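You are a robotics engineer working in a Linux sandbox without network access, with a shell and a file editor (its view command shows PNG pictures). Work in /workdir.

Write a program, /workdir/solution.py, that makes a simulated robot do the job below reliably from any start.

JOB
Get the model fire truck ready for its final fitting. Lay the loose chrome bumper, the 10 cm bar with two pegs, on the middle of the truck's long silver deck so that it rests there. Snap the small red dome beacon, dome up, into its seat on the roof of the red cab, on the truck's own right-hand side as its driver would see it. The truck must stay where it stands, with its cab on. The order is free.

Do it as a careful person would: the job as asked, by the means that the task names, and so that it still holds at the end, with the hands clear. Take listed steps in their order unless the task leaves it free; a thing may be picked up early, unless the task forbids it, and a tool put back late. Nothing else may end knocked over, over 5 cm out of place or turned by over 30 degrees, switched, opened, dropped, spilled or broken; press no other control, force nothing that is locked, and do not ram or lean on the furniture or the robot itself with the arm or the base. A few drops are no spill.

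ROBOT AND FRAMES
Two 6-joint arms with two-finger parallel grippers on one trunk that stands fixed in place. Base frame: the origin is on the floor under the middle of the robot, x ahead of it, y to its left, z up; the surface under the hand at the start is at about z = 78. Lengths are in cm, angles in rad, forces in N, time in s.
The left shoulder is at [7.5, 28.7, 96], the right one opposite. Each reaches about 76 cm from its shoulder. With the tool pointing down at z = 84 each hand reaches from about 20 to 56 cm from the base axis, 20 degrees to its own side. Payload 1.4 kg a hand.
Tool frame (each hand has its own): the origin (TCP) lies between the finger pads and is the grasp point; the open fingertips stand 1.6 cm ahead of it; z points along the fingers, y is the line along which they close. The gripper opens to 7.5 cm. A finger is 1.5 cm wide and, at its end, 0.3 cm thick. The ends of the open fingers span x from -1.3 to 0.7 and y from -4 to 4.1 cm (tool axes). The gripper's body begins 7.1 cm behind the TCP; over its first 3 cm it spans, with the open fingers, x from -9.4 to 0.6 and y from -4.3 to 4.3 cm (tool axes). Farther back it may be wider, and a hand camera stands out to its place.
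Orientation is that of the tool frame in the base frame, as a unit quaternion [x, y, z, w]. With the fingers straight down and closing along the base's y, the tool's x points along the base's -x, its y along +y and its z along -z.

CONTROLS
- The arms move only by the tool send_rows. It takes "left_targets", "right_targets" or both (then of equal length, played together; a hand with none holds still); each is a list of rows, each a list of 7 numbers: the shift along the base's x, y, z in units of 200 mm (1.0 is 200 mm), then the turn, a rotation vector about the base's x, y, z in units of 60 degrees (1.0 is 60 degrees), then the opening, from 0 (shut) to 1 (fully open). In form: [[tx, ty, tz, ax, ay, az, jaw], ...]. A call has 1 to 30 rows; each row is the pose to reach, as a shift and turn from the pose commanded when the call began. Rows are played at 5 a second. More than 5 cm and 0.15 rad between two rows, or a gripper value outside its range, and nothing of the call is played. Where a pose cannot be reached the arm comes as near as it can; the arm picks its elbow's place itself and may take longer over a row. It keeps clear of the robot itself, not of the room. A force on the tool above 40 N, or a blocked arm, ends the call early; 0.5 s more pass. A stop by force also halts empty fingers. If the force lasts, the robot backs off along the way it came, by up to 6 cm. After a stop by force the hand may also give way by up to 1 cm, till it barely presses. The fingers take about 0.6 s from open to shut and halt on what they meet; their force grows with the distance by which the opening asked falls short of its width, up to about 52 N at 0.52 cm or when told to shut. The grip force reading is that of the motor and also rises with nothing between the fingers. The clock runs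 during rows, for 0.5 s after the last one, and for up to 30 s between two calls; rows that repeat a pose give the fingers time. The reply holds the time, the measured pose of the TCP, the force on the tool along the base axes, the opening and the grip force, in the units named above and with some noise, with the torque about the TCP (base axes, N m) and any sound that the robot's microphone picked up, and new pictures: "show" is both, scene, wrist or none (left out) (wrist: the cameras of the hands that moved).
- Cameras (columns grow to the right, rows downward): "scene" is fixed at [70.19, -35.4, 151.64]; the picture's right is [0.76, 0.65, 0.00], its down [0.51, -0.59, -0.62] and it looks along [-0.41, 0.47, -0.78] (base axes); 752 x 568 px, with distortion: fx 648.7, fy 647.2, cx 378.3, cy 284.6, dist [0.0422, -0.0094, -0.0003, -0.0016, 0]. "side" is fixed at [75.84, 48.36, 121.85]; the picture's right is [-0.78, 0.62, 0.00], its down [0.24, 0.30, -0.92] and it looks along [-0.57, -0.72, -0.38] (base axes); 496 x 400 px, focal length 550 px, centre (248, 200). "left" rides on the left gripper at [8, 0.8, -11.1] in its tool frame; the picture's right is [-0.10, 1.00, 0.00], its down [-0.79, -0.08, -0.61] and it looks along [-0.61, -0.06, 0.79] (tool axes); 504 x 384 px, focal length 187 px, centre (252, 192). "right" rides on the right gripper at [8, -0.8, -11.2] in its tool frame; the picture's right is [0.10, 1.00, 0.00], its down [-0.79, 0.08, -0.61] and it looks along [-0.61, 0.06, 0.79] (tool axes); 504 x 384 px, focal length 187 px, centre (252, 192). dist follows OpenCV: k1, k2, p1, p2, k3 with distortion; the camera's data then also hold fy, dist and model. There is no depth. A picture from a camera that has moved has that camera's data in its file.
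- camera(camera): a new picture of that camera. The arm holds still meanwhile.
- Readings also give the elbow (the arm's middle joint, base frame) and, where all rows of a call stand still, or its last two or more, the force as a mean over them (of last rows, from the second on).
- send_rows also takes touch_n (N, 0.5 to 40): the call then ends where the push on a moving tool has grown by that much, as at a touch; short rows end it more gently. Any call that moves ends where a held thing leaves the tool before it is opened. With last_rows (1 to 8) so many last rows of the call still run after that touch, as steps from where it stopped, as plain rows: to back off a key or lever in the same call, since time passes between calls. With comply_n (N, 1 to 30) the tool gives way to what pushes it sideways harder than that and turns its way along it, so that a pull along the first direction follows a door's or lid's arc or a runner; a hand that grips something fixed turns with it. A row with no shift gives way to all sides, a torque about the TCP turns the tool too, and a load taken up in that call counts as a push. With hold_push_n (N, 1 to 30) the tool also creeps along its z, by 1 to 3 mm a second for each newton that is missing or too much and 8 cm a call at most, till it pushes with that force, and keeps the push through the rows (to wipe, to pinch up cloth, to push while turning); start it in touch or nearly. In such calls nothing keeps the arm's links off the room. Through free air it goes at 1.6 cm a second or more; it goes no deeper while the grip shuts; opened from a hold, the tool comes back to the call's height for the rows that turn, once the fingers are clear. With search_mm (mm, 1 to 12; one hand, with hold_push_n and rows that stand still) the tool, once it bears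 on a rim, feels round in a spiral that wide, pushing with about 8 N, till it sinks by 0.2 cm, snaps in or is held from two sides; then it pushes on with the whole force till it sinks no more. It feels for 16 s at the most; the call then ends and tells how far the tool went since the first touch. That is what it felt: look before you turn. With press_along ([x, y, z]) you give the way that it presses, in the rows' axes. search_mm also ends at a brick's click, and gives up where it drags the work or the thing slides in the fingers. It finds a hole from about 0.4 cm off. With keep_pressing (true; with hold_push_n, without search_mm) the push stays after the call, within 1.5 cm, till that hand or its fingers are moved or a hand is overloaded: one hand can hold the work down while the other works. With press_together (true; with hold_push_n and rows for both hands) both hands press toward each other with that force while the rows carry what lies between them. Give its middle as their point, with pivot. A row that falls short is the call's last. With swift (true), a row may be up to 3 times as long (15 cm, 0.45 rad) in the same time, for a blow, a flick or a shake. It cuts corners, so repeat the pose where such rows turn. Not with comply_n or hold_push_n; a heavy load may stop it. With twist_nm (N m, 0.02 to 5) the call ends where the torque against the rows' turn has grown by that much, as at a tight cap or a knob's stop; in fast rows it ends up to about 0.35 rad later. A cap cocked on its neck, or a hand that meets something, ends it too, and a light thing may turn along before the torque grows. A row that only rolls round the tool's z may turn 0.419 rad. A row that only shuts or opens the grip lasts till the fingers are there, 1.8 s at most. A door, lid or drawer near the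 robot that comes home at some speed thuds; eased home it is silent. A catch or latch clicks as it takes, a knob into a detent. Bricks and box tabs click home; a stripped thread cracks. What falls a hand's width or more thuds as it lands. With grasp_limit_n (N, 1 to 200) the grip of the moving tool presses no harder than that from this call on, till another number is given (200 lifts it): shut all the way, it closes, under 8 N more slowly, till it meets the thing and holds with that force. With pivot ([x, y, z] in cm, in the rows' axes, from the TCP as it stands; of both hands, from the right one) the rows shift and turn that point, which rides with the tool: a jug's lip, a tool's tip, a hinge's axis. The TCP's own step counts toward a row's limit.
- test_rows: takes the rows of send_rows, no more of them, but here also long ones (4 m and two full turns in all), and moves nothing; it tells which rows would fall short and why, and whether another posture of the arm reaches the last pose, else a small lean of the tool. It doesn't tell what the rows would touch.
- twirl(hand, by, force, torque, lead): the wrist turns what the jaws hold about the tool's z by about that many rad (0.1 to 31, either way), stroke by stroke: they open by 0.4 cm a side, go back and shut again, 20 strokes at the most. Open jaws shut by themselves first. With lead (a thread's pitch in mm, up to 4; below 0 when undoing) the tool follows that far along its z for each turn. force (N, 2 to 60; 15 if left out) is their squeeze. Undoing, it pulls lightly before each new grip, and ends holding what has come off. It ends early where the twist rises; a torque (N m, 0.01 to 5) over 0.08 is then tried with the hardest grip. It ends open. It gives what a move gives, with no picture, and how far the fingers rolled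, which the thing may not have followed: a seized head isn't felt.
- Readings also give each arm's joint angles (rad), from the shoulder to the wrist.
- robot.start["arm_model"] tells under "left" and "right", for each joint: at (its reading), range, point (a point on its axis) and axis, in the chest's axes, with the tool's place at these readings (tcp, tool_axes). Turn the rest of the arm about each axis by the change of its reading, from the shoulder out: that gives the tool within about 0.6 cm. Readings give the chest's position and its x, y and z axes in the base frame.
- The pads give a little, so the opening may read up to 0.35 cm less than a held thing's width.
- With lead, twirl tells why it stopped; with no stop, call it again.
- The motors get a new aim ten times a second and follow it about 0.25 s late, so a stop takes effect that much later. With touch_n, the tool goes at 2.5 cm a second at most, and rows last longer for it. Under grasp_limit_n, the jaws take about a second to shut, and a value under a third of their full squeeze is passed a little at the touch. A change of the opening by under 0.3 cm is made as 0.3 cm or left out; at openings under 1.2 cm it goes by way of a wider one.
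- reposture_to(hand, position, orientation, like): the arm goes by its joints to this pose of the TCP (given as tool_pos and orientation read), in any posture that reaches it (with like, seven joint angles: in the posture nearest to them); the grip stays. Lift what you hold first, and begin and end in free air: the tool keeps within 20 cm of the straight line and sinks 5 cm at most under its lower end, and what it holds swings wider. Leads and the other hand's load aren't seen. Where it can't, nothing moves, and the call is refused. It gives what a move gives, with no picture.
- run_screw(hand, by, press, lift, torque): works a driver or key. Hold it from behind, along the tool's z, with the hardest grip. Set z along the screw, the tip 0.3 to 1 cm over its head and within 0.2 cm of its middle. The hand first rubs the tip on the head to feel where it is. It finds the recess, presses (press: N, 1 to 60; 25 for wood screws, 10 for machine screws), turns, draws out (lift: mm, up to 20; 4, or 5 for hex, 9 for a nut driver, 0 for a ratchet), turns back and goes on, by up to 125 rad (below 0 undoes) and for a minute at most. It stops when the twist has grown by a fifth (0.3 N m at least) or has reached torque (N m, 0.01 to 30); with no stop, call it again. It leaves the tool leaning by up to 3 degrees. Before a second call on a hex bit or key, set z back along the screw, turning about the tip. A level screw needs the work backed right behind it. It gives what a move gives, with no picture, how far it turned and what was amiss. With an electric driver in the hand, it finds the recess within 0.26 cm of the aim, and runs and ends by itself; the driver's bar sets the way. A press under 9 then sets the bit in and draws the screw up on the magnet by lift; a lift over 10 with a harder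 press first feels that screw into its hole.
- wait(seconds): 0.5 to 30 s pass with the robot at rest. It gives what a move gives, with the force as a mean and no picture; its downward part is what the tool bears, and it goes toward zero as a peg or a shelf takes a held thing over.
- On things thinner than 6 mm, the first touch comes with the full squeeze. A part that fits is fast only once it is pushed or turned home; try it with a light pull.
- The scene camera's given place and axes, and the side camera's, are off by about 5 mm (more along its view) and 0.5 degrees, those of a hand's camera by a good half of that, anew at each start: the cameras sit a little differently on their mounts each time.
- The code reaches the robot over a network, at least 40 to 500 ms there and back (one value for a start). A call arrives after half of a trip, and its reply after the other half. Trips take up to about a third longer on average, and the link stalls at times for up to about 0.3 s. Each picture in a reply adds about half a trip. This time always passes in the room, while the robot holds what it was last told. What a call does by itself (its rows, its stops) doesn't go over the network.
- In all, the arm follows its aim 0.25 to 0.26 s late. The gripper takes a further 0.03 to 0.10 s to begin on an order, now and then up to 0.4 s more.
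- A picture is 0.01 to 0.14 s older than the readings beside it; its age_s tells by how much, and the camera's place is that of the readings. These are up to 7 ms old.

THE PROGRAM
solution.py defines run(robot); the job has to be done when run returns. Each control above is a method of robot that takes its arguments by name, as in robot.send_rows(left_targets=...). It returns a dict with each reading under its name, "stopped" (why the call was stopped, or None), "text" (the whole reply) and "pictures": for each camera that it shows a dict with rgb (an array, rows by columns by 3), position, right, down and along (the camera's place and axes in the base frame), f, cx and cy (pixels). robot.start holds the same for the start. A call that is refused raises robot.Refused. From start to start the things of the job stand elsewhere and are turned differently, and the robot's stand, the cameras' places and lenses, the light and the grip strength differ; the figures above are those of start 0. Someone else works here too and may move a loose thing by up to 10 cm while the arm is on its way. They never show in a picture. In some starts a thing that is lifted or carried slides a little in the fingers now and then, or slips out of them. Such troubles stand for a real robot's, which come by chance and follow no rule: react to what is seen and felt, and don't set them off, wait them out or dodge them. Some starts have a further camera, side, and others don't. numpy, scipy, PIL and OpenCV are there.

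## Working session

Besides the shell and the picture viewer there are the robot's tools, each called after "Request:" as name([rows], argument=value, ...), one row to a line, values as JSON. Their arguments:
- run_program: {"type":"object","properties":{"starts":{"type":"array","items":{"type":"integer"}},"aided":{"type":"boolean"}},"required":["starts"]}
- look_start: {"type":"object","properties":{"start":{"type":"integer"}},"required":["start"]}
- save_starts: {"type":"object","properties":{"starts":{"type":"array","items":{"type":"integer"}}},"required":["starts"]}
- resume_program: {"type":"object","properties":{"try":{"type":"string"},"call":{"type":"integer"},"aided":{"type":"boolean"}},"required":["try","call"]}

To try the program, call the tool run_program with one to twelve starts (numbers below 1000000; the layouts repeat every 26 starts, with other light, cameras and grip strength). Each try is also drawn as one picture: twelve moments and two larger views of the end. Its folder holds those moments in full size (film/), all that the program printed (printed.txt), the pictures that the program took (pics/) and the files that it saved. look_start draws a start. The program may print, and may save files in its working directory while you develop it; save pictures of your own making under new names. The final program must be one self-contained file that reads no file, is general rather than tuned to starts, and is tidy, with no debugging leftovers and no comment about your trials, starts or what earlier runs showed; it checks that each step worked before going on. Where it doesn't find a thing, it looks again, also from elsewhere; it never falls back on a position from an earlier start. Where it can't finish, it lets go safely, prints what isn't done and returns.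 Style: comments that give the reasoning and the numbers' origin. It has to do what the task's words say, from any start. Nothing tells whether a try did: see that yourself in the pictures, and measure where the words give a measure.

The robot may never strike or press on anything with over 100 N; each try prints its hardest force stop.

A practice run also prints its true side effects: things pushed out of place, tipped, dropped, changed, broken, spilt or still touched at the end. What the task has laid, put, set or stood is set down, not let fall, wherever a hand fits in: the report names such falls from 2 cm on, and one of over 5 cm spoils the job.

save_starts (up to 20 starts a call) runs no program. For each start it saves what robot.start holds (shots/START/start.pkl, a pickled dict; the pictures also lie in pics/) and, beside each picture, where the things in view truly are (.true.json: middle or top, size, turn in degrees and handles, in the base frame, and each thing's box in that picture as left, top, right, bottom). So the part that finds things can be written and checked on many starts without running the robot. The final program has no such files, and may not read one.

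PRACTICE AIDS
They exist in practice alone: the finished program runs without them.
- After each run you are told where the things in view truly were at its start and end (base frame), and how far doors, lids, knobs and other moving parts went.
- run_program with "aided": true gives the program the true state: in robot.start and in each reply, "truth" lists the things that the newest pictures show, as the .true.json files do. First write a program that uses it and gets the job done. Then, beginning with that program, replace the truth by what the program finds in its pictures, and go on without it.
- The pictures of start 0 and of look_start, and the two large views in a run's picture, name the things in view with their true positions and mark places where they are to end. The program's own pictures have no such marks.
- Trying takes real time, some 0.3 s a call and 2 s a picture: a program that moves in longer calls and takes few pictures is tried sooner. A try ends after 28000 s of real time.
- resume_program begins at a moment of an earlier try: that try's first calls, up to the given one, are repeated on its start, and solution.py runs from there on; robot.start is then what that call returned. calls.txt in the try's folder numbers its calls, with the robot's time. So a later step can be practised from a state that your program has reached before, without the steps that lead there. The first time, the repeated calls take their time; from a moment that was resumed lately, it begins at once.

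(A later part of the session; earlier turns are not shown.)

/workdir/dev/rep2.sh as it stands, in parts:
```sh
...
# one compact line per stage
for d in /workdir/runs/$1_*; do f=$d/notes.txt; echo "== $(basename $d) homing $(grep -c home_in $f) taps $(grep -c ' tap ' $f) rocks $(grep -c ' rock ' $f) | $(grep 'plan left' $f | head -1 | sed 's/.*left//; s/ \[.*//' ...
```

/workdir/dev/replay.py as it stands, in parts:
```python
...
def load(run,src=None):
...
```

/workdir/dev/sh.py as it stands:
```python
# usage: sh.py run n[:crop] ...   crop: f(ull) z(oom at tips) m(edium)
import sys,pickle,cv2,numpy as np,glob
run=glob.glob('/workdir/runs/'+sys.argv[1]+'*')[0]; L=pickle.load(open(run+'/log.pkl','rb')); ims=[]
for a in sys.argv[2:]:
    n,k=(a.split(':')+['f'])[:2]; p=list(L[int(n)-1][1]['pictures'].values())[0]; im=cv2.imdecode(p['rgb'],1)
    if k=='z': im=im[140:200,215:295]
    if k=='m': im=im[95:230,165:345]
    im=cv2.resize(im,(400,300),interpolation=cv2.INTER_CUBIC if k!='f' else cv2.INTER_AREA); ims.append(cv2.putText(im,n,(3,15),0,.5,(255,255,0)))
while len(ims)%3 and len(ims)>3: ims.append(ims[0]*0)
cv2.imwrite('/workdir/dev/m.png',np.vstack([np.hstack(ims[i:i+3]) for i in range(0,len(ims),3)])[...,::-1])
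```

View /workdir/runs/098_start189/film.png

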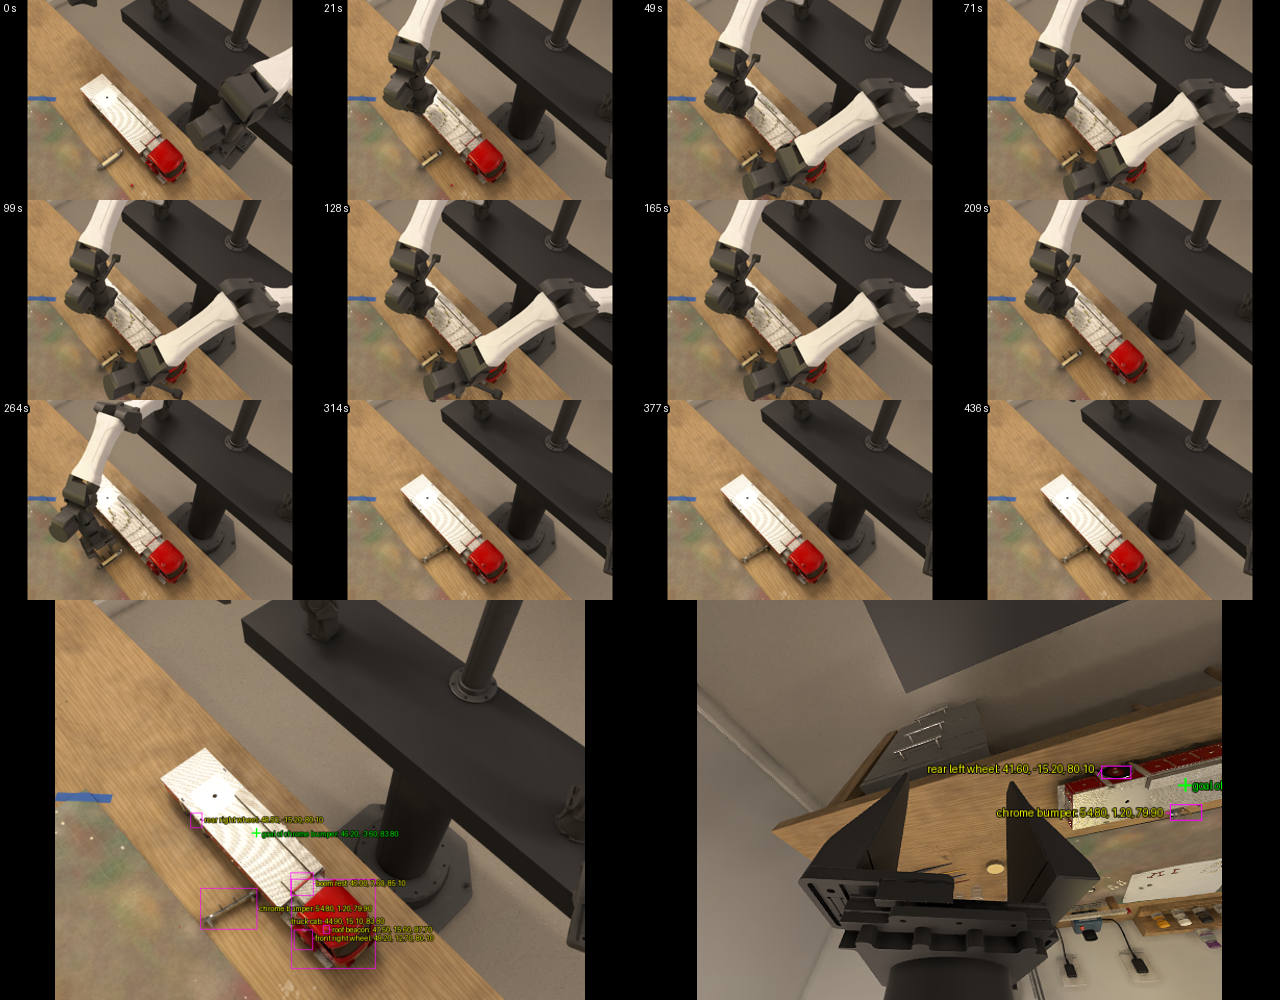

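```bash
cd /workdir/dev; sed -n '/released/,/TROUBLE/p' ../runs/098_start189/notes.txt | cut -c1-200; python3 - <<'E'
import pickle
L=pickle.load(open('/workdir/runs/098_start189/log.pkl','rb'))
for n in range(139,144):
    print(n,L[n-1][0],L[n-1][1]['text'][:900].replace('\n',' | ')); print()
E
python3 sh.py 098_start189 120 138:m 141:m 141 150 153; cp m.png m1.png; python3 sh.py 098_start192 13:m 16:m 54:z 56:z 58:z 74:m
```

```text
#114 released <l dp[-0.04  0.18  0.18] dR[-1.  -0.1  3.8] be[ 2.6  0.5 87.7] t0 y-67> True 
#119 sight bumper 0.72 [ 12.   -14.01  78.  ] ([ 12.08 -14.05  77.99] 4.64) bu[ 12.  -14.8  79.4] t2 y-93
#121 lookout <r dp[-1.14  0.13  0.2 ] dR[-3.1  2.3 -0.3] be[ 2.6  0.5 87.7] t0 y-67> 
#121 sight bumper 0.55 [ 12.28 -13.85  78.  ] ([ 12.15 -13.94  78.  ] 4.67) bu[ 12.  -14.8  79.4] t2 y-93
#121 plan right (93.62 (180 (2.00 0 0) 3.90 8) -10 40 0) 
#123 sight bumper 0.55 [ 12.36 -14.54  78.5 ] ([ 12.48 -14.15  78.21] 4.73) bu[ 12.  -14.8  79.4] t2 y-93
#125   track bumper ([ 12.2  -13.91  78.11] -1.60) bu[ 12.  -14.8  79.4] t2 y-93
#125   home_in [ 0.25 -0.04  0.13] 
#127   track bumper ([ 12.2  -13.88  78.13] -1.59) bu[ 12.  -14.8  79.4] t2 y-93
#127   home_in [0.   0.13 0.53] 
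#129   track bumper ([ 12.35 -13.87  78.14] -1.60) bu[ 12.  -14.8  79.4] t2 y-93
#129   home_in [ 0.23  0.   -0.24] 
#131   track bumper ([ 12.34 -13.84  78.11] -1.59) bu[ 12.  -14.8  79.4] t2 y-93
#131   home_in [0.31 0.12 0.61] 
#133   track bumper ([ 12.46 -13.81  78.13] -1.60) bu[ 12.  -14.8  79.4] t2 y-93
#133   home_in [-0.07  0.08 -0.14] 
#134 touch <r dp[-2.2   0.08  0.08] dR[-5.   4.1  3.6] be[ 2.6  0.5 87.7] t0 y-67> 0.90 0.12 
#136   track bumper ([ 12.46 -13.82  78.04] -1.59) bu[ 12.1 -14.8  79.4] t2 y-93
#136   home_in [-0.38 -0.15 -0.  ] 
#138   track bumper ([ 12.46 -13.85  77.94] -1.60) bu[ 12.1 -14.8  79.4] t2 y-93
#138   home_in [ 0.22  0.04 -0.  ] 
#139 closed bumper 2.58 [-1.18  0.    3.31] bu[ 12.3 -14.8  79.4] t3 y-96
#141 lifted bumper 2.58 bu[ 12.  -14.9  79.9] t3 y-97
#142 TROUBLE lay_bumper the right arm was stopped: stopped in row 9 (right hand): the held thing left the tool; the commanded pose is now the measured one <l dp[-0.04  0.18  0.18] dR[-1.  -0.1  3.8] b
139 send_rows time_s: 266.0 | left_tool_pos: [22.33, 38.94, 100.28] | left_orientation: [-0.188, 0.982, -0.003, -0.006] | left_wrist_force: [0.7, 0.1, 0.9] | left_mean force: [0.78, 0.59, -0.11] | left_moment: [-0.02, -0.01, 0.01] | left_gripper_width: 2.01 | left_grasp_force: 0.1 | left_joint angles: [-0.478, -0.145, 0.0, 1.873, 1.428, 1.569, -0.101] | left_elbow: [4.4, 29.19, 122.09] | right_tool_pos: [57.53, -2.06, 79.68] | right_orientation: [-0.609, 0.711, 0.255, 0.244] | right_wrist_force: [-0.3, -0.2, -1.4] | right_mean force: [2.23, 0.36, 0.08] | right_moment: [0.05, -0.02, 0.0] | right_gripper_width: 2.58 | right_grasp_force: 55.9 | right_joint angles: [0.374, 1.321, 0.0, 0.513, 0.956, 0.927, -0.923] | right_elbow: [31.7, -19.89, 102.5] | right joints allow a turn about the tool's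 z of: [0.0, -1.047] | chest position: [-0.01, -0.02, 96.02] | chest axes: [[1.0, 0.0, 0.0], [0.0, 1.0, 0.0], [0.0, 0.0, 1.0]]

140 send_rows time_s: 267.5 | left_tool_pos: [22.33, 38.94, 100.28] | left_orientation: [-0.188, 0.982, -0.003, -0.006] | left_wrist_force: [0.3, 1.0, -1.2] | left_moment: [-0.04, -0.02, -0.01] | left_gripper_width: 2.01 | left_grasp_force: 0.0 | left_joint angles: [-0.478, -0.145, 0.0, 1.873, 1.428, 1.569, -0.101] | left_elbow: [4.4, 29.19, 122.09] | right_tool_pos: [57.27, -2.16, 80.19] | right_orientation: [-0.605, 0.714, 0.257, 0.24] | right_wrist_force: [2.0, -0.2, -3.2] | right_moment: [0.08, -0.03, 0.06] | right_gripper_width: 2.58 | right_grasp_force: 56.1 | right_joint angles: [0.374, 1.311, 0.0, 0.51, 0.976, 0.927, -0.916] | right_elbow: [31.58, -19.99, 102.82] | right joints allow a turn about the tool's z of: [0.175, -1.047] | chest position: [-0.01, -0.02, 96.02] | chest axes: [[1.0, 0.0, 0.0], [0.0, 1.0, 0.0], [0.0, 0.0, 1.0]]

141 camera taken

142 send_rows time_s: 271.4 | left_tool_pos: [22.36, 38.93, 100.27] | left_orientation: [-0.187, 0.982, -0.003, -0.006] | left_wrist_force: [0.4, -0.3, 0.7] | left_moment: [-0.01, 0.01, -0.01] | left_gripper_width: 2.01 | left_grasp_force: 0.1 | left_joint angles: [-0.48, -0.145, 0.0, 1.873, 1.428, 1.567, -0.101] | left_elbow: [4.4, 29.19, 122.09] | right_tool_pos: [53.03, -1.92, 86.28] | right_orientation: [-0.44, 0.863, 0.143, 0.203] | right_wrist_force: [0.3, -0.6, 0.2] | right_moment: [0.0, -0.02, 0.0] | right_gripper_width: 0.0 | right_grasp_force: 43.3 | right_joint angles: [0.485, 0.946, 0.0, 0.935, 0.836, 1.295, -0.398] | right_elbow: [26.69, -19.1, 111.51] | right joints allow a turn about the tool's z of: [2.443, -1.571] | chest position: [-0.01, -0.02, 96.02] | chest axes: [[1.0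, 0.0, 0.0], [0.0, 1.0, 0.0], [0.0, 0.0, 1.0]] | stopped in row 9 (right hand): the held thing left the tool; the commanded pose is now the measured one

143 send_rows time_s: 273.3 | left_tool_pos: [22.35, 38.94, 100.27] | left_orientation: [-0.188, 0.982, -0.003, -0.006] | left_wrist_force: [0.8, 0.2, 0.7] | left_mean force: [0.27, 0.07, -0.01] | left_moment: [0.01, -0.04, 0.01] | left_gripper_width: 2.01 | left_grasp_force: 0.1 | left_joint angles: [-0.48, -0.145, 0.0, 1.873, 1.428, 1.567, -0.101] | left_elbow: [4.4, 29.19, 122.09] | right_tool_pos: [53.03, -1.93, 86.29] | right_orientation: [-0.44, 0.863, 0.143, 0.203] | right_wrist_force: [0.3, -0.1, -0.5] | right_mean force: [-1.29, -0.62, -0.01] | right_moment: [0.02, 0.0, -0.01] | right_gripper_width: 1.41 | right_grasp_force: 0.0 | right_joint angles: [0.485, 0.946, 0.0, 0.935, 0.836, 1.295, -0.398] | right_elbow: [26.69, -19.1, 111.51] | right joints allow a turn about the tool's z of: [2.443, -1.571] | chest position: [-0.01, -0.02, 96.02] | chest axes: [[1.0, 0.0, 0.0], [0.0, 1.0, 0.0], [0.0, 0.0, 1.0]]
Traceback (most recent call last):
  File "/workdir/dev/sh.py", line 5, in <module>
    n,k=(a.split(':')+['f'])[:2]; p=list(L[int(n)-1][1]['pictures'].values())[0]; im=cv2.imdecode(p['rgb'],1)
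                                    ~~~~~~~~~~~~~~~~~~~~~~~~~~~~~~~~~~~~~~~~~^^^
IndexError: list index out of range
Traceback (most recent call last):
  File "/workdir/dev/sh.py", line 5, in <module>
    n,k=(a.split(':')+['f'])[:2]; p=list(L[int(n)-1][1]['pictures'].values())[0]; im=cv2.imdecode(p['rgb'],1)
                                    ~~~~~~~~~~~~~~~~~~~~~~~~~~~~~~~~~~~~~~~~~^^^
IndexError: list index out of range
```

View /workdir/dev/m1.png

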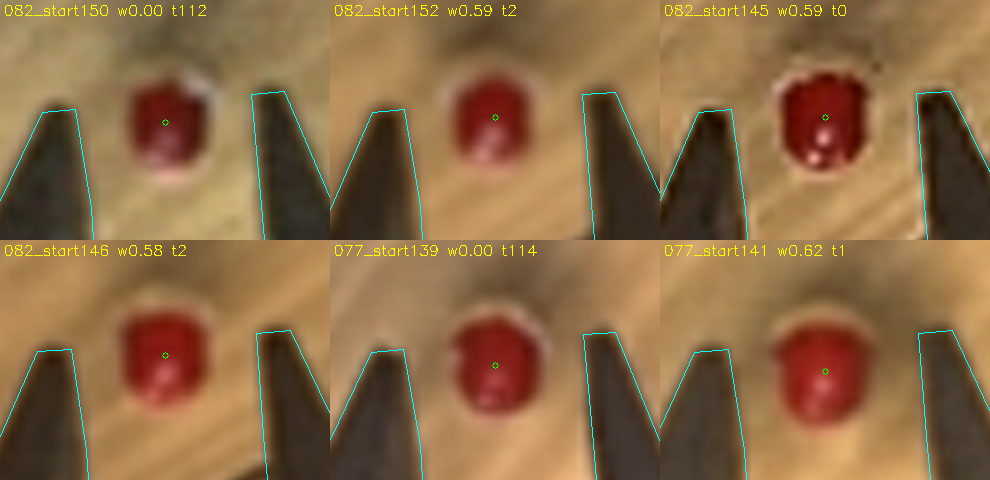

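View /workdir/dev/m.png

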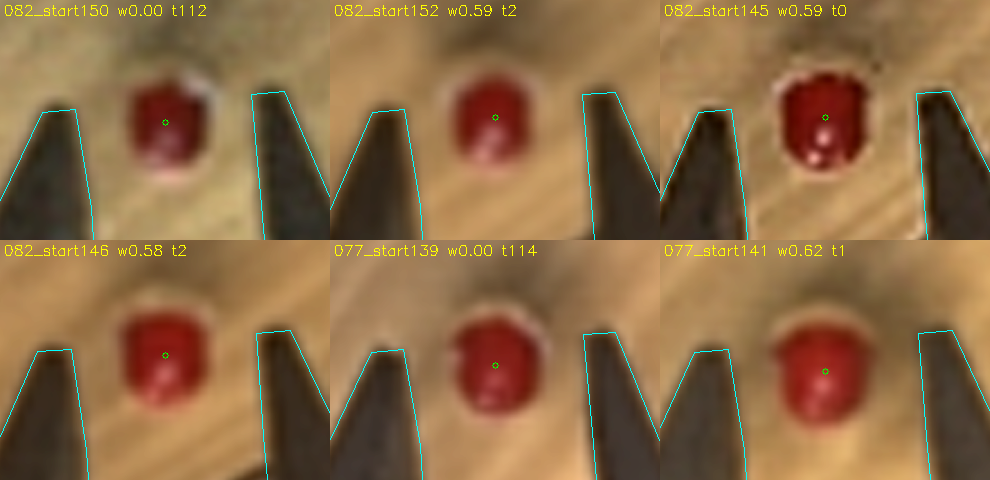

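```bash
cd /workdir/dev; sed -n '/hover/,/TROUBLE/p' ../runs/098_start192/notes.txt | head -32| cut -c1-200; python3 sh.py 098_start189 121 136:m 138:m 141:m 141 153; cp m.png m1.png; python3 sh.py 098_start192 13:m 21:z 52:z 56:z 58:z 74:m
```

```text
#13 hover <l dp[-1.53  0.44  0.32] dR[-2.5  1.4  2.9] be[12.  -2.6 78.6] t0 y-90> 
#16   home_in [ 0.04 -0.11  0.03] 
#17 touch <l dp[-1.53  0.44  0.32] dR[-2.5  1.4  2.9] be[12.  -2.6 78.6] t0 y-90> 0.90 0.25 
#19   home_in [-0.13  0.07 -0.  ] 
#20 touch <l dp[-1.53  0.44  0.07] dR[-2.5  1.4  2.9] be[12.  -2.6 78.6] t0 y-90> 0.90 0.08 
#23   home_in [-0.24  0.25  0.4 ] 
#25   home_in [-0.13  0.14 -0.32] 
#27   home_in [ 0.1   0.03 -0.25] 
#29   home_in [-0.06  0.05 -0.1 ] 
#31   home_in [-0.04 -0.12 -0.12] 
#33   home_in [-0.06 -0.14 -0.03] 
#35   home_in [-0.07 -0.06  0.08] 
#37   home_in [-0.07  0.   -0.13] 
#39   home_in [-0.05  0.03 -0.09] 
#41   home_in [ 0.11 -0.11  0.09] 
#43   home_in [0.   0.   0.06] 
#45   home_in [ 0.12 -0.09  0.13] 
#47   home_in [-0.1  -0.01 -0.03] 
#49   home_in [-0.03  0.02  0.04] 
#55   rehearsed [ 0.05 -0.05 -0.02] <l dp[-1.53  0.44  0.04] dR[-2.5  1.4  2.9] be[12.  -2.6 78.6] t0 y-90> 
#56   home_in [ 0.06 -0.06 -0.02] 
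#56 before close <l dp[-1.53  0.44  0.04] dR[-2.5  1.4  2.9] be[12.  -2.6 78.6] t0 y-90> [0.45 0.   1.6 ] 15 [0.03 0.05 0.07] 
#58 closed <l dp[-1.53  0.44  0.04] dR[-2.5  1.4  2.9] be[11.9 -3.9 78.5] t99 y63> 0.0 [ 0.03 -0.03  0.04] 
#58 TROUBLE seat_beacon the beacon is not in the fingers <l dp[-1.53  0.44  0.04] dR[-2.5  1.4  2.9] be[11.9 -3.9 78.5] t99 y63> bu[ 12.3 -19.6  79.3] t5 y146 
#74 hover <l dp[-1.45  0.52  0.41] dR[-2.4  1.3  3. ] be[12.  -3.9 78.5] t104 y66> 
#74 TROUBLE seat_beacon the beacon is not where it was <l dp[-1.45  0.52  0.41] dR[-2.4  1.3  3. ] be[12.  -3.9 78.5] t104 y66> bu[ 12.3 -19.6  79.3] t5 y146 
#93 hover <l dp[-1.19  0.35  0.33] dR[-2.   1.2  2.9] be[12.  -3.9 78.5] t104 y66> 
#93 TROUBLE seat_beacon the beacon is not where it was <l dp[-1.19  0.35  0.33] dR[-2.   1.2  2.9] be[12.  -3.9 78.5] t104 y66> bu[ 12.3 -19.6  79.3] t5 y146 
#109 hover <l dp[-0.82  0.42  0.28] dR[-1.5  0.8  2.9] be[12.  -3.9 78.5] t104 y66> 
#109 TROUBLE seat_beacon the beacon is not where it was <l dp[-0.82  0.42  0.28] dR[-1.5  0.8  2.9] be[12.  -3.9 78.5] t104 y66> bu[ 12.3 -19.6  79.3] t5 y146 
#123 hover <l dp[-1.3   0.38  0.36] dR[-2.1  1.3  2.9] be[12.  -3.9 78.5] t104 y66> 
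#123 TROUBLE seat_beacon the beacon is not where it was <l dp[-1.3   0.38  0.36] dR[-2.1  1.3  2.9] be[12.  -3.9 78.5] t104 y66> bu[ 12.3 -19.6  79.3] t5 y146 Traceback (most recent call last):
  File "/workdir/dev/sh.py", line 5, in <module>
    n,k=(a.split(':')+['f'])[:2]; p=list(L[int(n)-1][1]['pictures'].values())[0]; im=cv2.imdecode(p['rgb'],1)
                                    ~~~~~~~~~~~~~~~~~~~~~~~~~~~~~~~~~~~~~~~~~^^^
IndexError: list index out of range
Traceback (most recent call last):
  File "/workdir/dev/sh.py", line 5, in <module>
    n,k=(a.split(':')+['f'])[:2]; p=list(L[int(n)-1][1]['pictures'].values())[0]; im=cv2.imdecode(p['rgb'],1)
                                    ~~~~~~~~~~~~~~~~~~~~~~~~~~~~~~~~~~~~~~~~~^^^
IndexError: list index out of range
```

View /workdir/dev/m1.png

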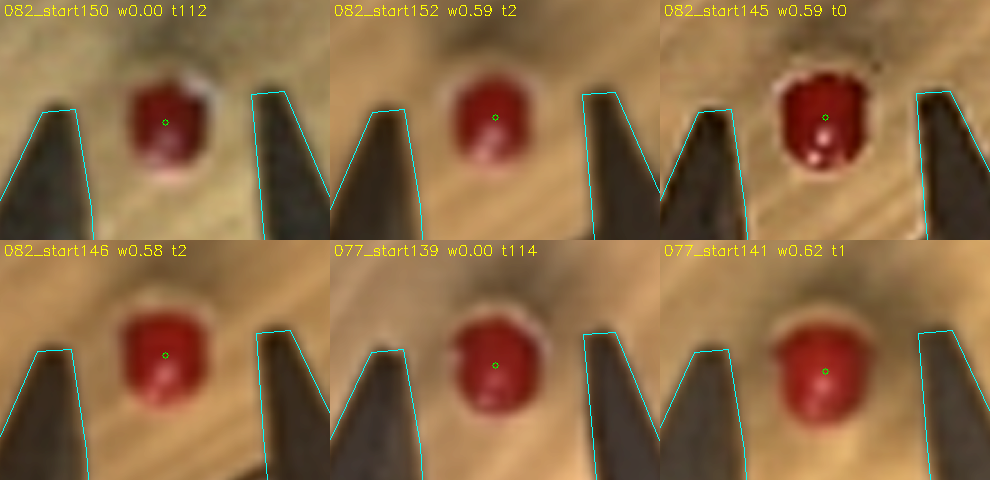

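View /workdir/dev/m.png

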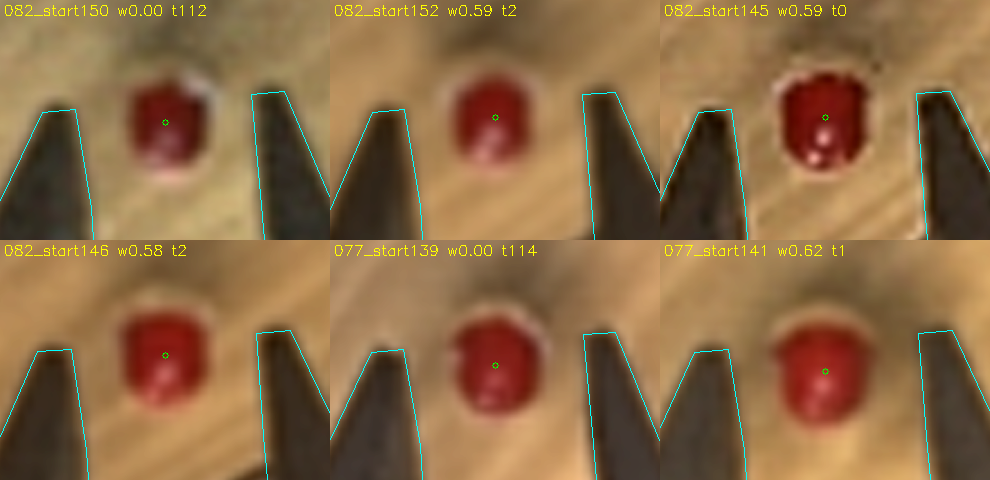

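```bash
cd /workdir/dev; python3 - <<'E'
import pickle
for r in ('098_start189','098_start192'):
    L=pickle.load(open('/workdir/runs/%s/log.pkl'%r,'rb'))
    print([i+1 for i,(c,s) in enumerate(L) if s['pictures']][:90])
E
ls ../runs | grep 098 | head -20
```

```text
[3, 4, 6, 11, 13, 14, 16, 19, 21, 23, 25, 27, 29, 31, 33, 35, 37, 39, 41, 43, 45, 47, 49, 51, 53, 55, 57, 59, 61, 63, 65, 67, 72, 74, 76, 78, 83, 85, 87, 89, 91, 96, 98, 100, 102, 104, 106, 109, 114, 119, 121, 123, 125, 127, 129, 131, 133, 136, 138, 141, 147, 149, 152, 154, 156, 159, 161, 162, 164, 166, 167, 169, 171, 172, 174, 177, 179, 181, 184, 186]
[3, 4, 6, 11, 13, 14, 16, 19, 21, 23, 25, 27, 29, 31, 33, 35, 37, 39, 41, 43, 45, 47, 49, 51, 56, 58, 65, 67, 72, 74, 80, 83, 86, 91, 93, 99, 102, 107, 109, 114, 116, 121, 123, 128, 130, 135, 137, 143, 146, 149, 151, 153, 155, 158, 161, 163, 174]
098_start179
098_start184
098_start185
098_start186
098_start187
098_start188
098_start189
098_start190
098_start191
098_start192
098_start193
098_start225
```

```bash
cd /workdir/dev; python3 sh.py 098_start189 121 136:m 138:m 141:m 141 152; cp m.png m1.png; python3 sh.py 098_start192 13:m 21:z 51:z 56:z 58:z 74:m
```

```text
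(no output)
```

View /workdir/dev/m1.png

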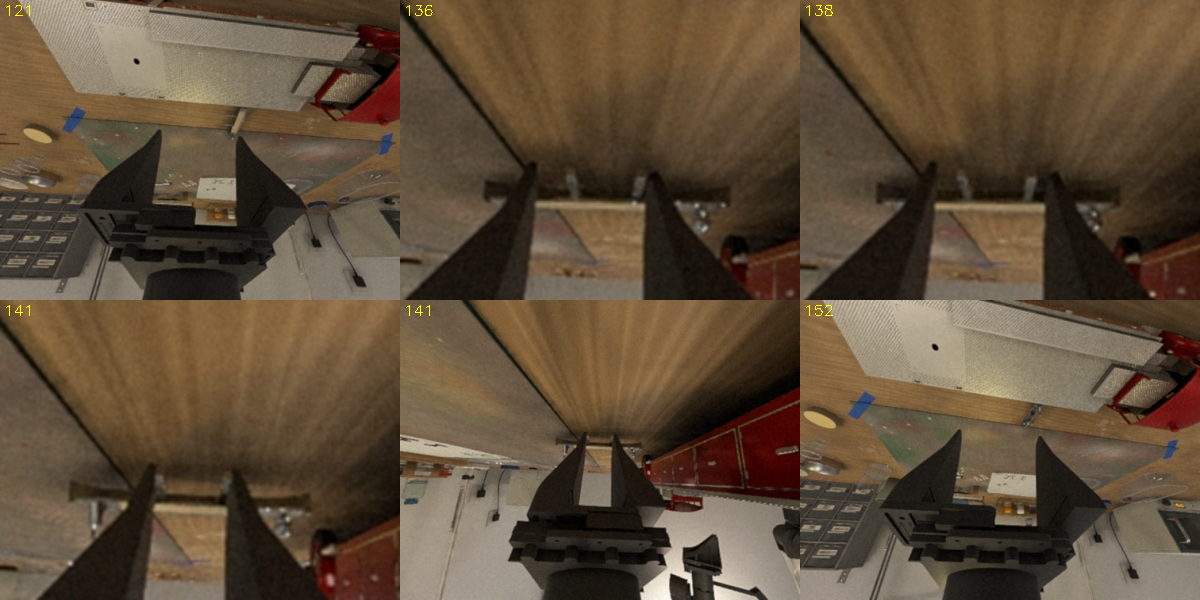

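View /workdir/dev/m.png

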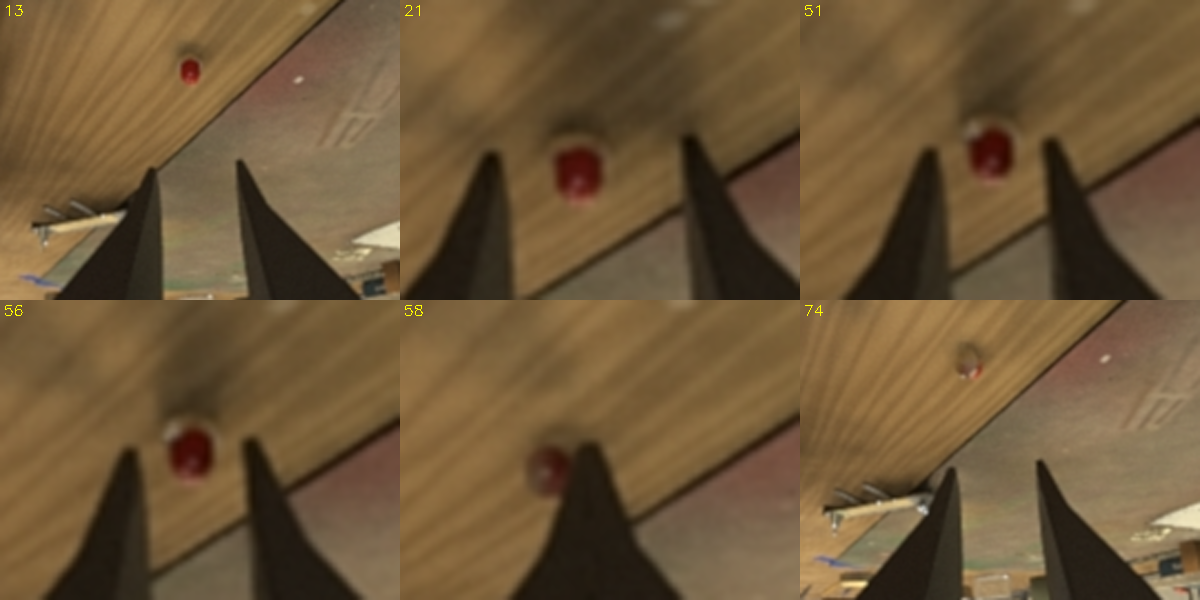

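```bash
cd /workdir/runs; for d in 0[6-9]*_start*; do [ -f $d/notes.txt ] || continue; s=${d#*start}; p=$(grep -E 'plan (right|left) \([0-9.]* \(' $d/notes.txt | tail -1 | sed 's/.*plan//'); [ -n "$p" ] && echo "L$((s%26)) $d $p $(grep 'closed bumper' $d/notes.txt | sed 's/.*closed bumper/w/; s/\[.*\] t/t/' | tr '\n' ' ') $(grep -c 'left the tool' $d/notes.txt)"; done | sort -V | awk '{$1=$1};1' | cut -c1-130 | grep -E '2.00 0 0|^L7 |^L23 '
```

```text
L1 061_start105 right (80.09 (0 (2.00 0 0) 3.90 8) 0 24 0) w 0.0 t0 y9 0
L1 069_start131 right (106.62 (0 (2.00 0 0) 3.90 8) 0 20 0) w 0.0 t0 y0 0
L3 060_start3 right (20.48 (180 (2.00 0 0) 3.90 8) 0 12 0) w 2.57 t3 y-124 0
L3 069_start133 right (20.00 (180 (2.00 0 0) 3.90 8) 0 12 0) w 2.59 t3 y-123 0
L3 091_start159 right (20.00 (180 (2.00 0 0) 3.90 8) 0 12 0) w 2.58 t3 y-120 0
L3 098_start185 right (44.21 (180 (2.00 0 0) 3.90 8) 0 12 0) w 2.59 t3 y-120 0
L4 061_start108 right (28.00 (0 (2.00 0 0) 3.90 8) 0 20 0) w 2.6 t1 y25 0
L4 064_start108 right (28.00 (0 (2.00 0 0) 3.90 8) 0 20 0) w 2.58 t2 y25 0
L4 069_start134 right (28.00 (0 (2.00 0 0) 3.90 8) 0 20 0) w 2.59 t3 y25 0
L4 091_start160 right (28.00 (0 (2.00 0 0) 3.90 8) 0 20 0) w 2.59 t2 y24 0
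L4 098_start186 right (48.21 (0 (2.00 0 0) 3.90 8) 0 16 0) w 2.58 t0 y25 0
L7 060_start7 right (67.40 (180 (2.00 0 0) 3.90 8) -10 40 0) w 2.57 t5 y-100 0
L7 069_start137 right (64.33 (180 (2.00 0 0) 3.90 8) -10 40 0) w 2.58 t2 y-103 0
L7 077_start137 right (68.26 (180 (2.00 0 0) 3.90 8) -10 40 0) w 2.58 t2 y-99 0
L7 098_start189 right (93.62 (180 (2.00 0 0) 3.90 8) -10 40 0) w 2.58 t3 y-96 1
L11 077_start141 right (32.00 (0 (2.00 0 0) 3.90 8) 0 0 0) w 1.4 t0 y-29 w 2.58 t2 y-1 w 2.58 t0 y0 0
L12 060_start12 right (16.00 (0 (2.00 0 0) 3.90 8) 0 8 0) w 2.58 t0 y11 0
L12 064_start116 right (16.00 (0 (2.00 0 0) 3.90 8) 0 8 0) w 2.58 t0 y11 0
L12 077_start142 right (16.00 (0 (2.00 0 0) 3.90 8) 0 8 0) w 2.58 t0 y10 0
L16 064_start120 right (20.00 (180 (2.00 0 0) 3.90 8) 0 12 0) w 2.58 t6 y-148 1
L21 097_start177 right (16.00 (0 (2.00 0 0) 3.90 8) 0 8 0) w 0.0 t0 y30 w 2.58 t1 y30 0
L23 067_start127 right (10.00 (-90 (-0.15 0 0) 2.80 0) 0 0 4) w 1.41 t5 y19 0
L23 091_start153 right (16.00 (0 (2.00 0 0) 3.90 8) 0 8 0) w 2.59 t1 y23 0
L23 097_start179 right (10.00 (-90 (-0.15 0 0) 2.80 0) 0 0 4) w 1.41 t8 y18 0
L23 098_start179 right (44.20 (-90 (-0.15 0 0) 2.80 0) 0 8 4) w 1.41 t2 y20 0
```

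```bash
cd /workdir/runs; grep -l "left the tool" */printed.txt | tr '\n' ' '; echo; for d in 0[89]*_start*; do [ -f $d/notes.txt ] || continue; grep -q 'before close' $d/notes.txt && echo "$d $(grep 'plan left' $d/notes.txt | head -1 | sed 's/.*left//; s/ \[.*//') $(grep -B1 'before close' $d/notes.txt | head -1 | sed 's/.*home_in//') $(grep 'before close' $d/notes.txt | head -1| sed 's/.*> //') $(grep 'closed <' $d/notes.txt | head -1 | sed 's/.*\] t/t/; s/ y.*> / w/')"; done | awk '{$1=$1};1' | tail -62
```

```text
053_start17/printed.txt 064_start110/printed.txt 064_start120/printed.txt 072_start132/printed.txt 077_start139/printed.txt 098_start189/printed.txt 
082_start143 (20.50 -50 24) [-0.01 -0.01 -0. ] [ 0.42 -0. 1.56] 32 32 [0.02 0.06 0.08] t0 w0.59 [ 0.01 -0.01 0.01]
082_start144 (28.07 -50 30) [ 0.01 -0.02 -0.03] [ 0.43 -0. 1.6 ] 9 0 [9.2 9.2 9.2] t1 w0.59 [0.01 0.02 0. ]
082_start145 (27.12 -55 30) [ 0. -0.01 -0.02] [ 0.44 -0. 1.59] 23 23 [0.05 0.07 0.09] t0 w0.59 [ 0. -0.01 0. ]
082_start146 (27.59 -50 30) [ 0.01 -0.01 -0.04] [0.44 0. 1.61] 7 7 [0.01 0.02 0.06] t2 w0.58 [-0.01 -0.01 0.01]
082_start147 (65.50 -55 33) [-0.04 -0. -0.04] [ 0.47 -0. 1.59] 12 12 [0.02 0.03 0.05] t0 w0.6 [-0.06 -0.02 0.08]
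082_start148 (17.50 -50 21) [ 0.05 -0.05 -0. ] [0.36 0. 1.57] 5 5 [0. 0.01 0.01] t7 w0.6 [ 0.17 -0.09 0.14]
082_start149 (20.50 -50 24) [ 0.04 -0.03 -0. ] [0.38 0. 1.58] 5 4 [-0. 0.03 0.07] t0 w0.61 [0. 0.02 0. ]
082_start150 (29.61 -55 30) [ 0.02 -0. 0.03] [0.4 0. 1.55] 18 18 [-0.06 -0.04 -0.01] t112 w0.0 [0.01 0.02 0. ]
082_start151 (24.12 -55 27) [ 0.04 0.01 -0.03] [0.43 0. 1.6 ] 15 15 [0.03 0.05 0.06] t4 w0.6 [ 0. 0. -0.01]
082_start152 (31.33 -55 30) [ 0.01 -0.05 -0.04] [ 0.41 -0. 1.62] 15 15 [0.06 0.08 0.12] t2 w0.59 [0.02 0.01 0.01]
091_start146 (37.02 -55 30) [-0.02 0.08 -0.03] [0.59 0. 1.52] 6 7 [-0. -0. 0.02] t3 w0.59 [ 0.01 0.02 -0.01]
091_start150 (27.12 -55 30) [-0.04 0.01 0.01] [ 0.53 -0. 1.5 ] 23 24 [0.01 0.04 0.08] t3 w0.6 [0. 0. 0.]
091_start153 (24.69 -55 27) [ 0.01 -0. -0.05] [0.52 0. 1.58] 8 9 [0.02 0.03 0.06] t2 w0.58 [0. 0. 0.]
091_start154 (14.11 -55 15) [ 0.02 -0.02 -0.03] [0.34 0. 1.6 ] 15 16 [0.01 0.03 0.06] t1 w0.61 [0. 0. 0.]
091_start155 (20.50 -50 24) [-0.05 0.07 -0.04] [0.57 0. 1.55] 8 9 [0.01 0.03 0.05] t0 w0.6 [-0. 0.01 0. ]
091_start156 (24.12 -55 27) [ 0.01 -0.02 -0.03] [ 0.5 -0. 1.57] 8 9 [-0.04 -0.02 0.02] t2 w0.59 [-0.02 -0.05 0.01]
091_start157 (27.12 -55 30) [ 0.03 -0.04 0.04] [0.45 0. 1.52] 14 15 [-0.03 -0.01 0.01] t2 w0.58 [-0. 0.01 0. ]
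091_start158 (18.12 -55 21) [-0.06 0.05 -0.02] [ 0.51 -0. 1.54] 43 48 [-0. 0.01 0.03] t6 w0.59 [-0.01 0. 0. ]
091_start159 (17.50 -50 21) [ 0. -0.02 0.03] [ 0.4 -0. 1.53] 19 21 [-0.07 -0.03 0.03] t3 w0.6 [-0. 0.01 0. ]
091_start160 (27.12 -55 30) [ 0.04 -0.03 0.02] [0.46 0. 1.54] 35 37 [-0.01 0.01 0.03] t1 w0.59 [0. 0. 0.]
092_start161 (14.24 -55 15) [-0.03 -0.01 -0.04] [ 0.38 -0. 1.6 ] 5 [0.04 0.06 0.08] t1 w0.59 [-0.01 -0. 0. ]
092_start173 (64.90 -55 33) [ 0.03 -0.01 0.03] [0.47 0. 1.52] 11 [-0.04 -0.01 0.03] t1 w0.59 [0.01 0.03 0.01]
097_start1022 (27.12 -55 30) [-0.07 0.05 -0.03] [ 0.6 -0. 1.52] 42 [0.04 0.05 0.07] t2 w0.59 [0. 0. 0.]
097_start174 (15.55 -55 18) [-0.05 0.01 -0.04] [ 0.44 -0. 1.59] 12 [0.01 0.03 0.05] t3 w0.61 [0.01 0.02 0. ]
097_start175 (23.15 -50 24) [-0. 0.04 0.03] [0.49 0. 1.5 ] 21 [0.03 0.07 0.09] t0 w0.6 [0. 0. 0.]
097_start176 (27.12 -55 30) [-0.03 -0.01 -0.01] [ 0.52 -0. 1.54] 11 [0.01 0.04 0.06] t4 w0.61 [0.01 0.01 0. ]
097_start177 (25.97 -55 27) [-0.02 0.04 0.02] [0.53 0. 1.49] 16 [0. 0.02 0.04] t1 w0.6 [0.01 0.04 0. ]
097_start178 (37.46 -50 30) [-0.02 0.05 -0.05] [0.58 0. 1.55] 21 [-0.02 0. 0.05] t0 w0.62 [0. 0. 0.]
097_start179 (25.99 -55 27) [0.02 0.03 0.02] [0.5 0. 1.51] 12 [0.02 0.06 0.07] t2 w0.6 [ 0.01 -0. 0.02]
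097_start180 (15.12 -55 18) [-0.01 -0.03 0.02] [ 0.37 -0. 1.55] 10 [0. 0.02 0.04] t3 w0.6 [0. 0. 0.]
097_start181 (20.50 -50 24) [-0.02 0.05 -0. ] [0.52 0. 1.53] 11 [-0.04 0.02 0.05] t2 w0.6 [0. 0. 0.]
097_start182 (24.12 -55 27) [-0.06 0.05 -0.01] [ 0.58 -0. 1.51] 15 [0.02 0.04 0.07] t4 w0.6 [0.03 0.01 0.04]
097_start183 (32.27 -55 30) [-0.02 -0.01 -0.02] [ 0.53 -0. 1.55] 8 [-0.02 -0. 0.02] t2 w0.6 [-0.01 -0.02 -0. ]
097_start199 (65.24 -50 33) [-0.02 0.01 -0.01] [ 0.53 -0. 1.53] 21 [0.01 0.01 0.01] t2 w0.59 [ 0. 0. -0.01]
098_start179 (24.12 -55 27) [-0.03 -0. -0.04] [ 0.53 -0. 1.56] 12 [0.03 0.05 0.07] t4 w0.6 [0. 0. 0.]
098_start184 (18.12 -55 21) [-0.03 0.01 0.03] [ 0.45 -0. 1.52] 5 [-0.01 0. 0.01] t3 w0.61 [0. 0. 0.]
098_start185 (18.12 -55 21) [ 0.07 -0.05 -0.03] [0.37 0. 1.61] 65 [0.02 0.04 0.06] t1 w0.59 [0. 0. 0.]
098_start186 (27.12 -55 30) [ 0.02 -0.03 0.03] [ 0.46 -0. 1.52] 11 [0. 0.03 0.05] t0 w0.6 [0.02 0.03 0. ]
098_start187 (15.12 -55 18) [-0. -0.07 -0.05] [ 0.36 -0. 1.62] 19 [0.03 0.04 0.06] t5 w0.61 [ 0.01 -0. 0. ]
098_start188 (27.12 -55 30) [-0.01 0.05 -0.01] [0.56 0. 1.52] 12 [-0.07 -0.04 -0.01] t1 w0.6 [-0.01 0. 0. ]
098_start189 (27.12 -55 30) [-0. -0.07 0.03] [ 0.45 -0. 1.53] 28 [0.04 0.05 0.08] t2 w0.61 [ 0.01 -0. -0.01]
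098_start190 (25.81 -50 27) [-0.02 0.05 0.06] [0.52 0. 1.46] 12 [-0.08 -0.04 0. ] t1 w0.59 [-0.01 -0.02 -0. ]
098_start191 (9.12 -55 12) [0.01 0.03 0.04] [0.32 0. 1.52] 38 [-0.02 0. 0.03] t2 w0.6 [-0. 0.01 -0.01]
098_start192 (47.24 -55 33) [ 0.06 -0.06 -0.02] [0.45 0. 1.6 ] 15 [0.03 0.05 0.07] t99 w0.0 [ 0.03 -0.03 0.04]
098_start193 (10.74 -50 12) [-0.01 -0.01 -0.05] [ 0.32 -0. 1.61] 16 [-0.04 -0.01 0. ] t4 w0.6 [ 0.01 -0.01 0. ]
098_start225 (66.29 -55 33) [ 0.01 -0.03 0.03] [ 0.47 -0. 1.53] 9 [0.03 0.05 0.08] t1 w0.6 [-0.01 -0.04 0. ]
```

```bash
cd /workdir/runs; for r in 053_start17 064_start110 064_start120 072_start132 077_start139; do echo "== $r"; grep -B4 -A3 "left the tool" $r/notes.txt | cut -c1-260; done; grep -il "slid\|slip" */printed.txt | head
```

```text
== 053_start17
#90 tap 9 [-0.06  0.1  -0.01] -0.02 [-5. -2.] <l dp[-0.11  0.81 -0.06] dR[-0.7  1.1 -2.1] be[ 2.6  0.4 87.9] t5 y-67> 0.72 
#94 tap 10 [-0.04  0.12  0.08] 0.07 [3. 6.] <l dp[-0.12  0.72  0.01] dR[-0.7  1.1 -2.1] be[ 2.6  0.5 87.9] t6 y-68> 0.7 
#98 tap 11 [-0.08  0.08  0.02] -0.00 [ 2. -6.] <l dp[-0.21  0.81 -0.1 ] dR[-0.7  1.1 -2.1] be[ 2.6  0.4 87.9] t9 y-68> 0.7 
#102 tap 12 [-0.06  0.1   0.03] 0.01 [-6.  3.] <l dp[-0.12  0.78 -0.02] dR[-0.7  1.1 -2.1] be[ 2.6  0.4 87.9] t4 y-68> 0.7 
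#104 TROUBLE seat_beacon the left arm was stopped: stopped in row 11 (left hand): the held thing left the tool; the commanded pose is now the measured one <l dp[-0.12  0.78 -0.02] dR[-0.7  1.1 -2.1] be[ 6.6  3.8 81.1] t108 y-10> bu[ 12.9 -26.8  79.2] t0 y173 
#111 seek beacon ((0.18 [ 9.2 10.3 78.8])) 
#113 lookout <r dp[-0.19  0.56  0.03] dR[ 1.6  0.7 -5. ] be[ 9.3 10.8 78.5] t103 y115> True 
#116 touch <r dp[-0.19  0.56  0.03] dR[ 1.6  0.7 -5. ] be[ 9.2 10.7 78.5] t103 y115> 0.90 0.04 
== 064_start110
#1046 tap 76 [0.22 0.05 0.14] 0.19 [ 2. -8.] <l dp[-0.26  1.06 -0.9 ] dR[3.1 2.4 2.4] be[ 2.7  0.5 87.9] t27 y-76> 0.58 
#1050 tap 77 [-0.17 -0.05  0.14] 0.10 [-7.  4.] <l dp[-0.27  0.92 -0.77] dR[3.1 2.4 2.4] be[ 2.3  0.3 87.9] t35 y-80> 0.58 
#1054 tap 78 [-0.1   0.22  0.14] 0.11 [8. 2.] <l dp[-0.21  1.09 -0.57] dR[3.1 2.4 2.4] be[ 2.3  0.7 87.9] t39 y-79> 0.58 
#1055 TROUBLE seat_beacon the beacon doesn't snap in <l dp[-0.21  1.09 -0.57] dR[3.1 2.4 2.4] be[ 2.5  0.6 88.5] t39 y-79> bu[ 13.5 -36.7  79.3] t2 y-3 
#1059 TROUBLE seat_beacon the right arm was stopped: stopped in row 11 (left hand): the held thing left the tool; the commanded pose is now the measured one <l dp[-0.21  1.09 -0.57] dR[3.1 2.4 2.4] be[-22.2  28.3  98.4] t61 y-35(old)> bu[ 13.5 -36.7  79.3] t2 
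#1064 seek beacon () 
#1065 seek beacon () 
#1067 lookout <l dp[-0.24  1.02 -0.36] dR[3.2 3.6 2.4] be[-22.2  28.3  98.4] t61 y-35(old)> True 
== 064_start120
#24   home_in [-0.06  0.06 -0.01] 
#24 before close <l dp[ 1.09 -0.39  0.02] dR[-0.1 -1.5  1. ] be[12.  -2.6 78.6] t0 y-90> [ 0.46 -0.    1.46] 
#26 closed <l dp[ 1.09 -0.39  0.02] dR[-0.1 -1.5  1. ] be[11.9 -2.5 78.6] t0 y-90> 0.53 [-0.07  0.07 -0.02] 
#28 TROUBLE seat_beacon the beacon is not in the fingers <l dp[ 1.09 -0.39  0.02] dR[-0.1 -1.5  1. ] be[11.7 -2.4 81.1] t0 y-90> bu[ 12.  -30.4  79.4] t3 y-149 
#29 TROUBLE seat_beacon the left arm was stopped: stopped in row 5 (left hand): the held thing left the tool; the commanded pose is now the measured one <l dp[ 1.09 -0.39  0.02] dR[-0.1 -1.5  1. ] be[  7.2 -15.8  78.5] t107 y-99> bu[ 12.  -30.4  79.4] t3 y-149
#36 seek beacon ((0.19 [  9.9 -14.6  78.8]) (0.08 [18.3 15.6 78.8])) 
#38 lookout <r dp[0.96 0.04 0.12] dR[-2.1 -2.2  1.6] be[  9.7 -14.2  78.5] t103 y-174> True 
#41 touch <r dp[0.96 0.04 0.12] dR[-2.1 -2.2  1.6] be[  9.7 -14.2  78.5] t103 y-174> 0.90 0.08 
== 072_start132
== 077_start139
#146   pull 1.60 0.78 0.66 
#149 tap 4 [0.06 0.04 0.01] 0.02 [0. 0.] <l dp[ 0.43  0.57 -0.11] dR[1.6 1.5 2.9] be[ 2.5  0.3 87.9] t71 y-18> 0.84 
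#153   pull 1.60 0.76 0.65 
#156 tap 5 [-0.17  0.19  0.01] -0.03 [0. 0.] <l dp[ 0.44  0.62 -0.14] dR[1.6 1.5 2.9] be[ 2.3  0.5 87.9] t71 y-18> 0.82 
#159 TROUBLE seat_beacon the left arm was stopped: stopped in row 1 (left hand): the held thing left the tool; the commanded pose is now the measured one <l dp[ 0.44  0.62 -0.14] dR[1.6 1.5 2.9] be[12.4 -2.1 78.6] t22 y124> bu[ 12.1 -26.6  79.4] t3 y139 
#166 seek beacon ((0.22 [ 9.   1.2 78.8]) (0.07 [40.3 -7.1 78.8])) 
#168 lookout <r dp[0.36 0.54 0.13] dR[ 1.7 -1.4 -1.3] be[ 8.6  1.6 78.5] t103 y100> True 
#171 touch <r dp[0.36 0.54 0.13] dR[ 1.7 -1.4 -1.3] be[ 8.6  1.6 78.5] t103 y100> 0.90 0.15 
037_start0/printed.txt
```

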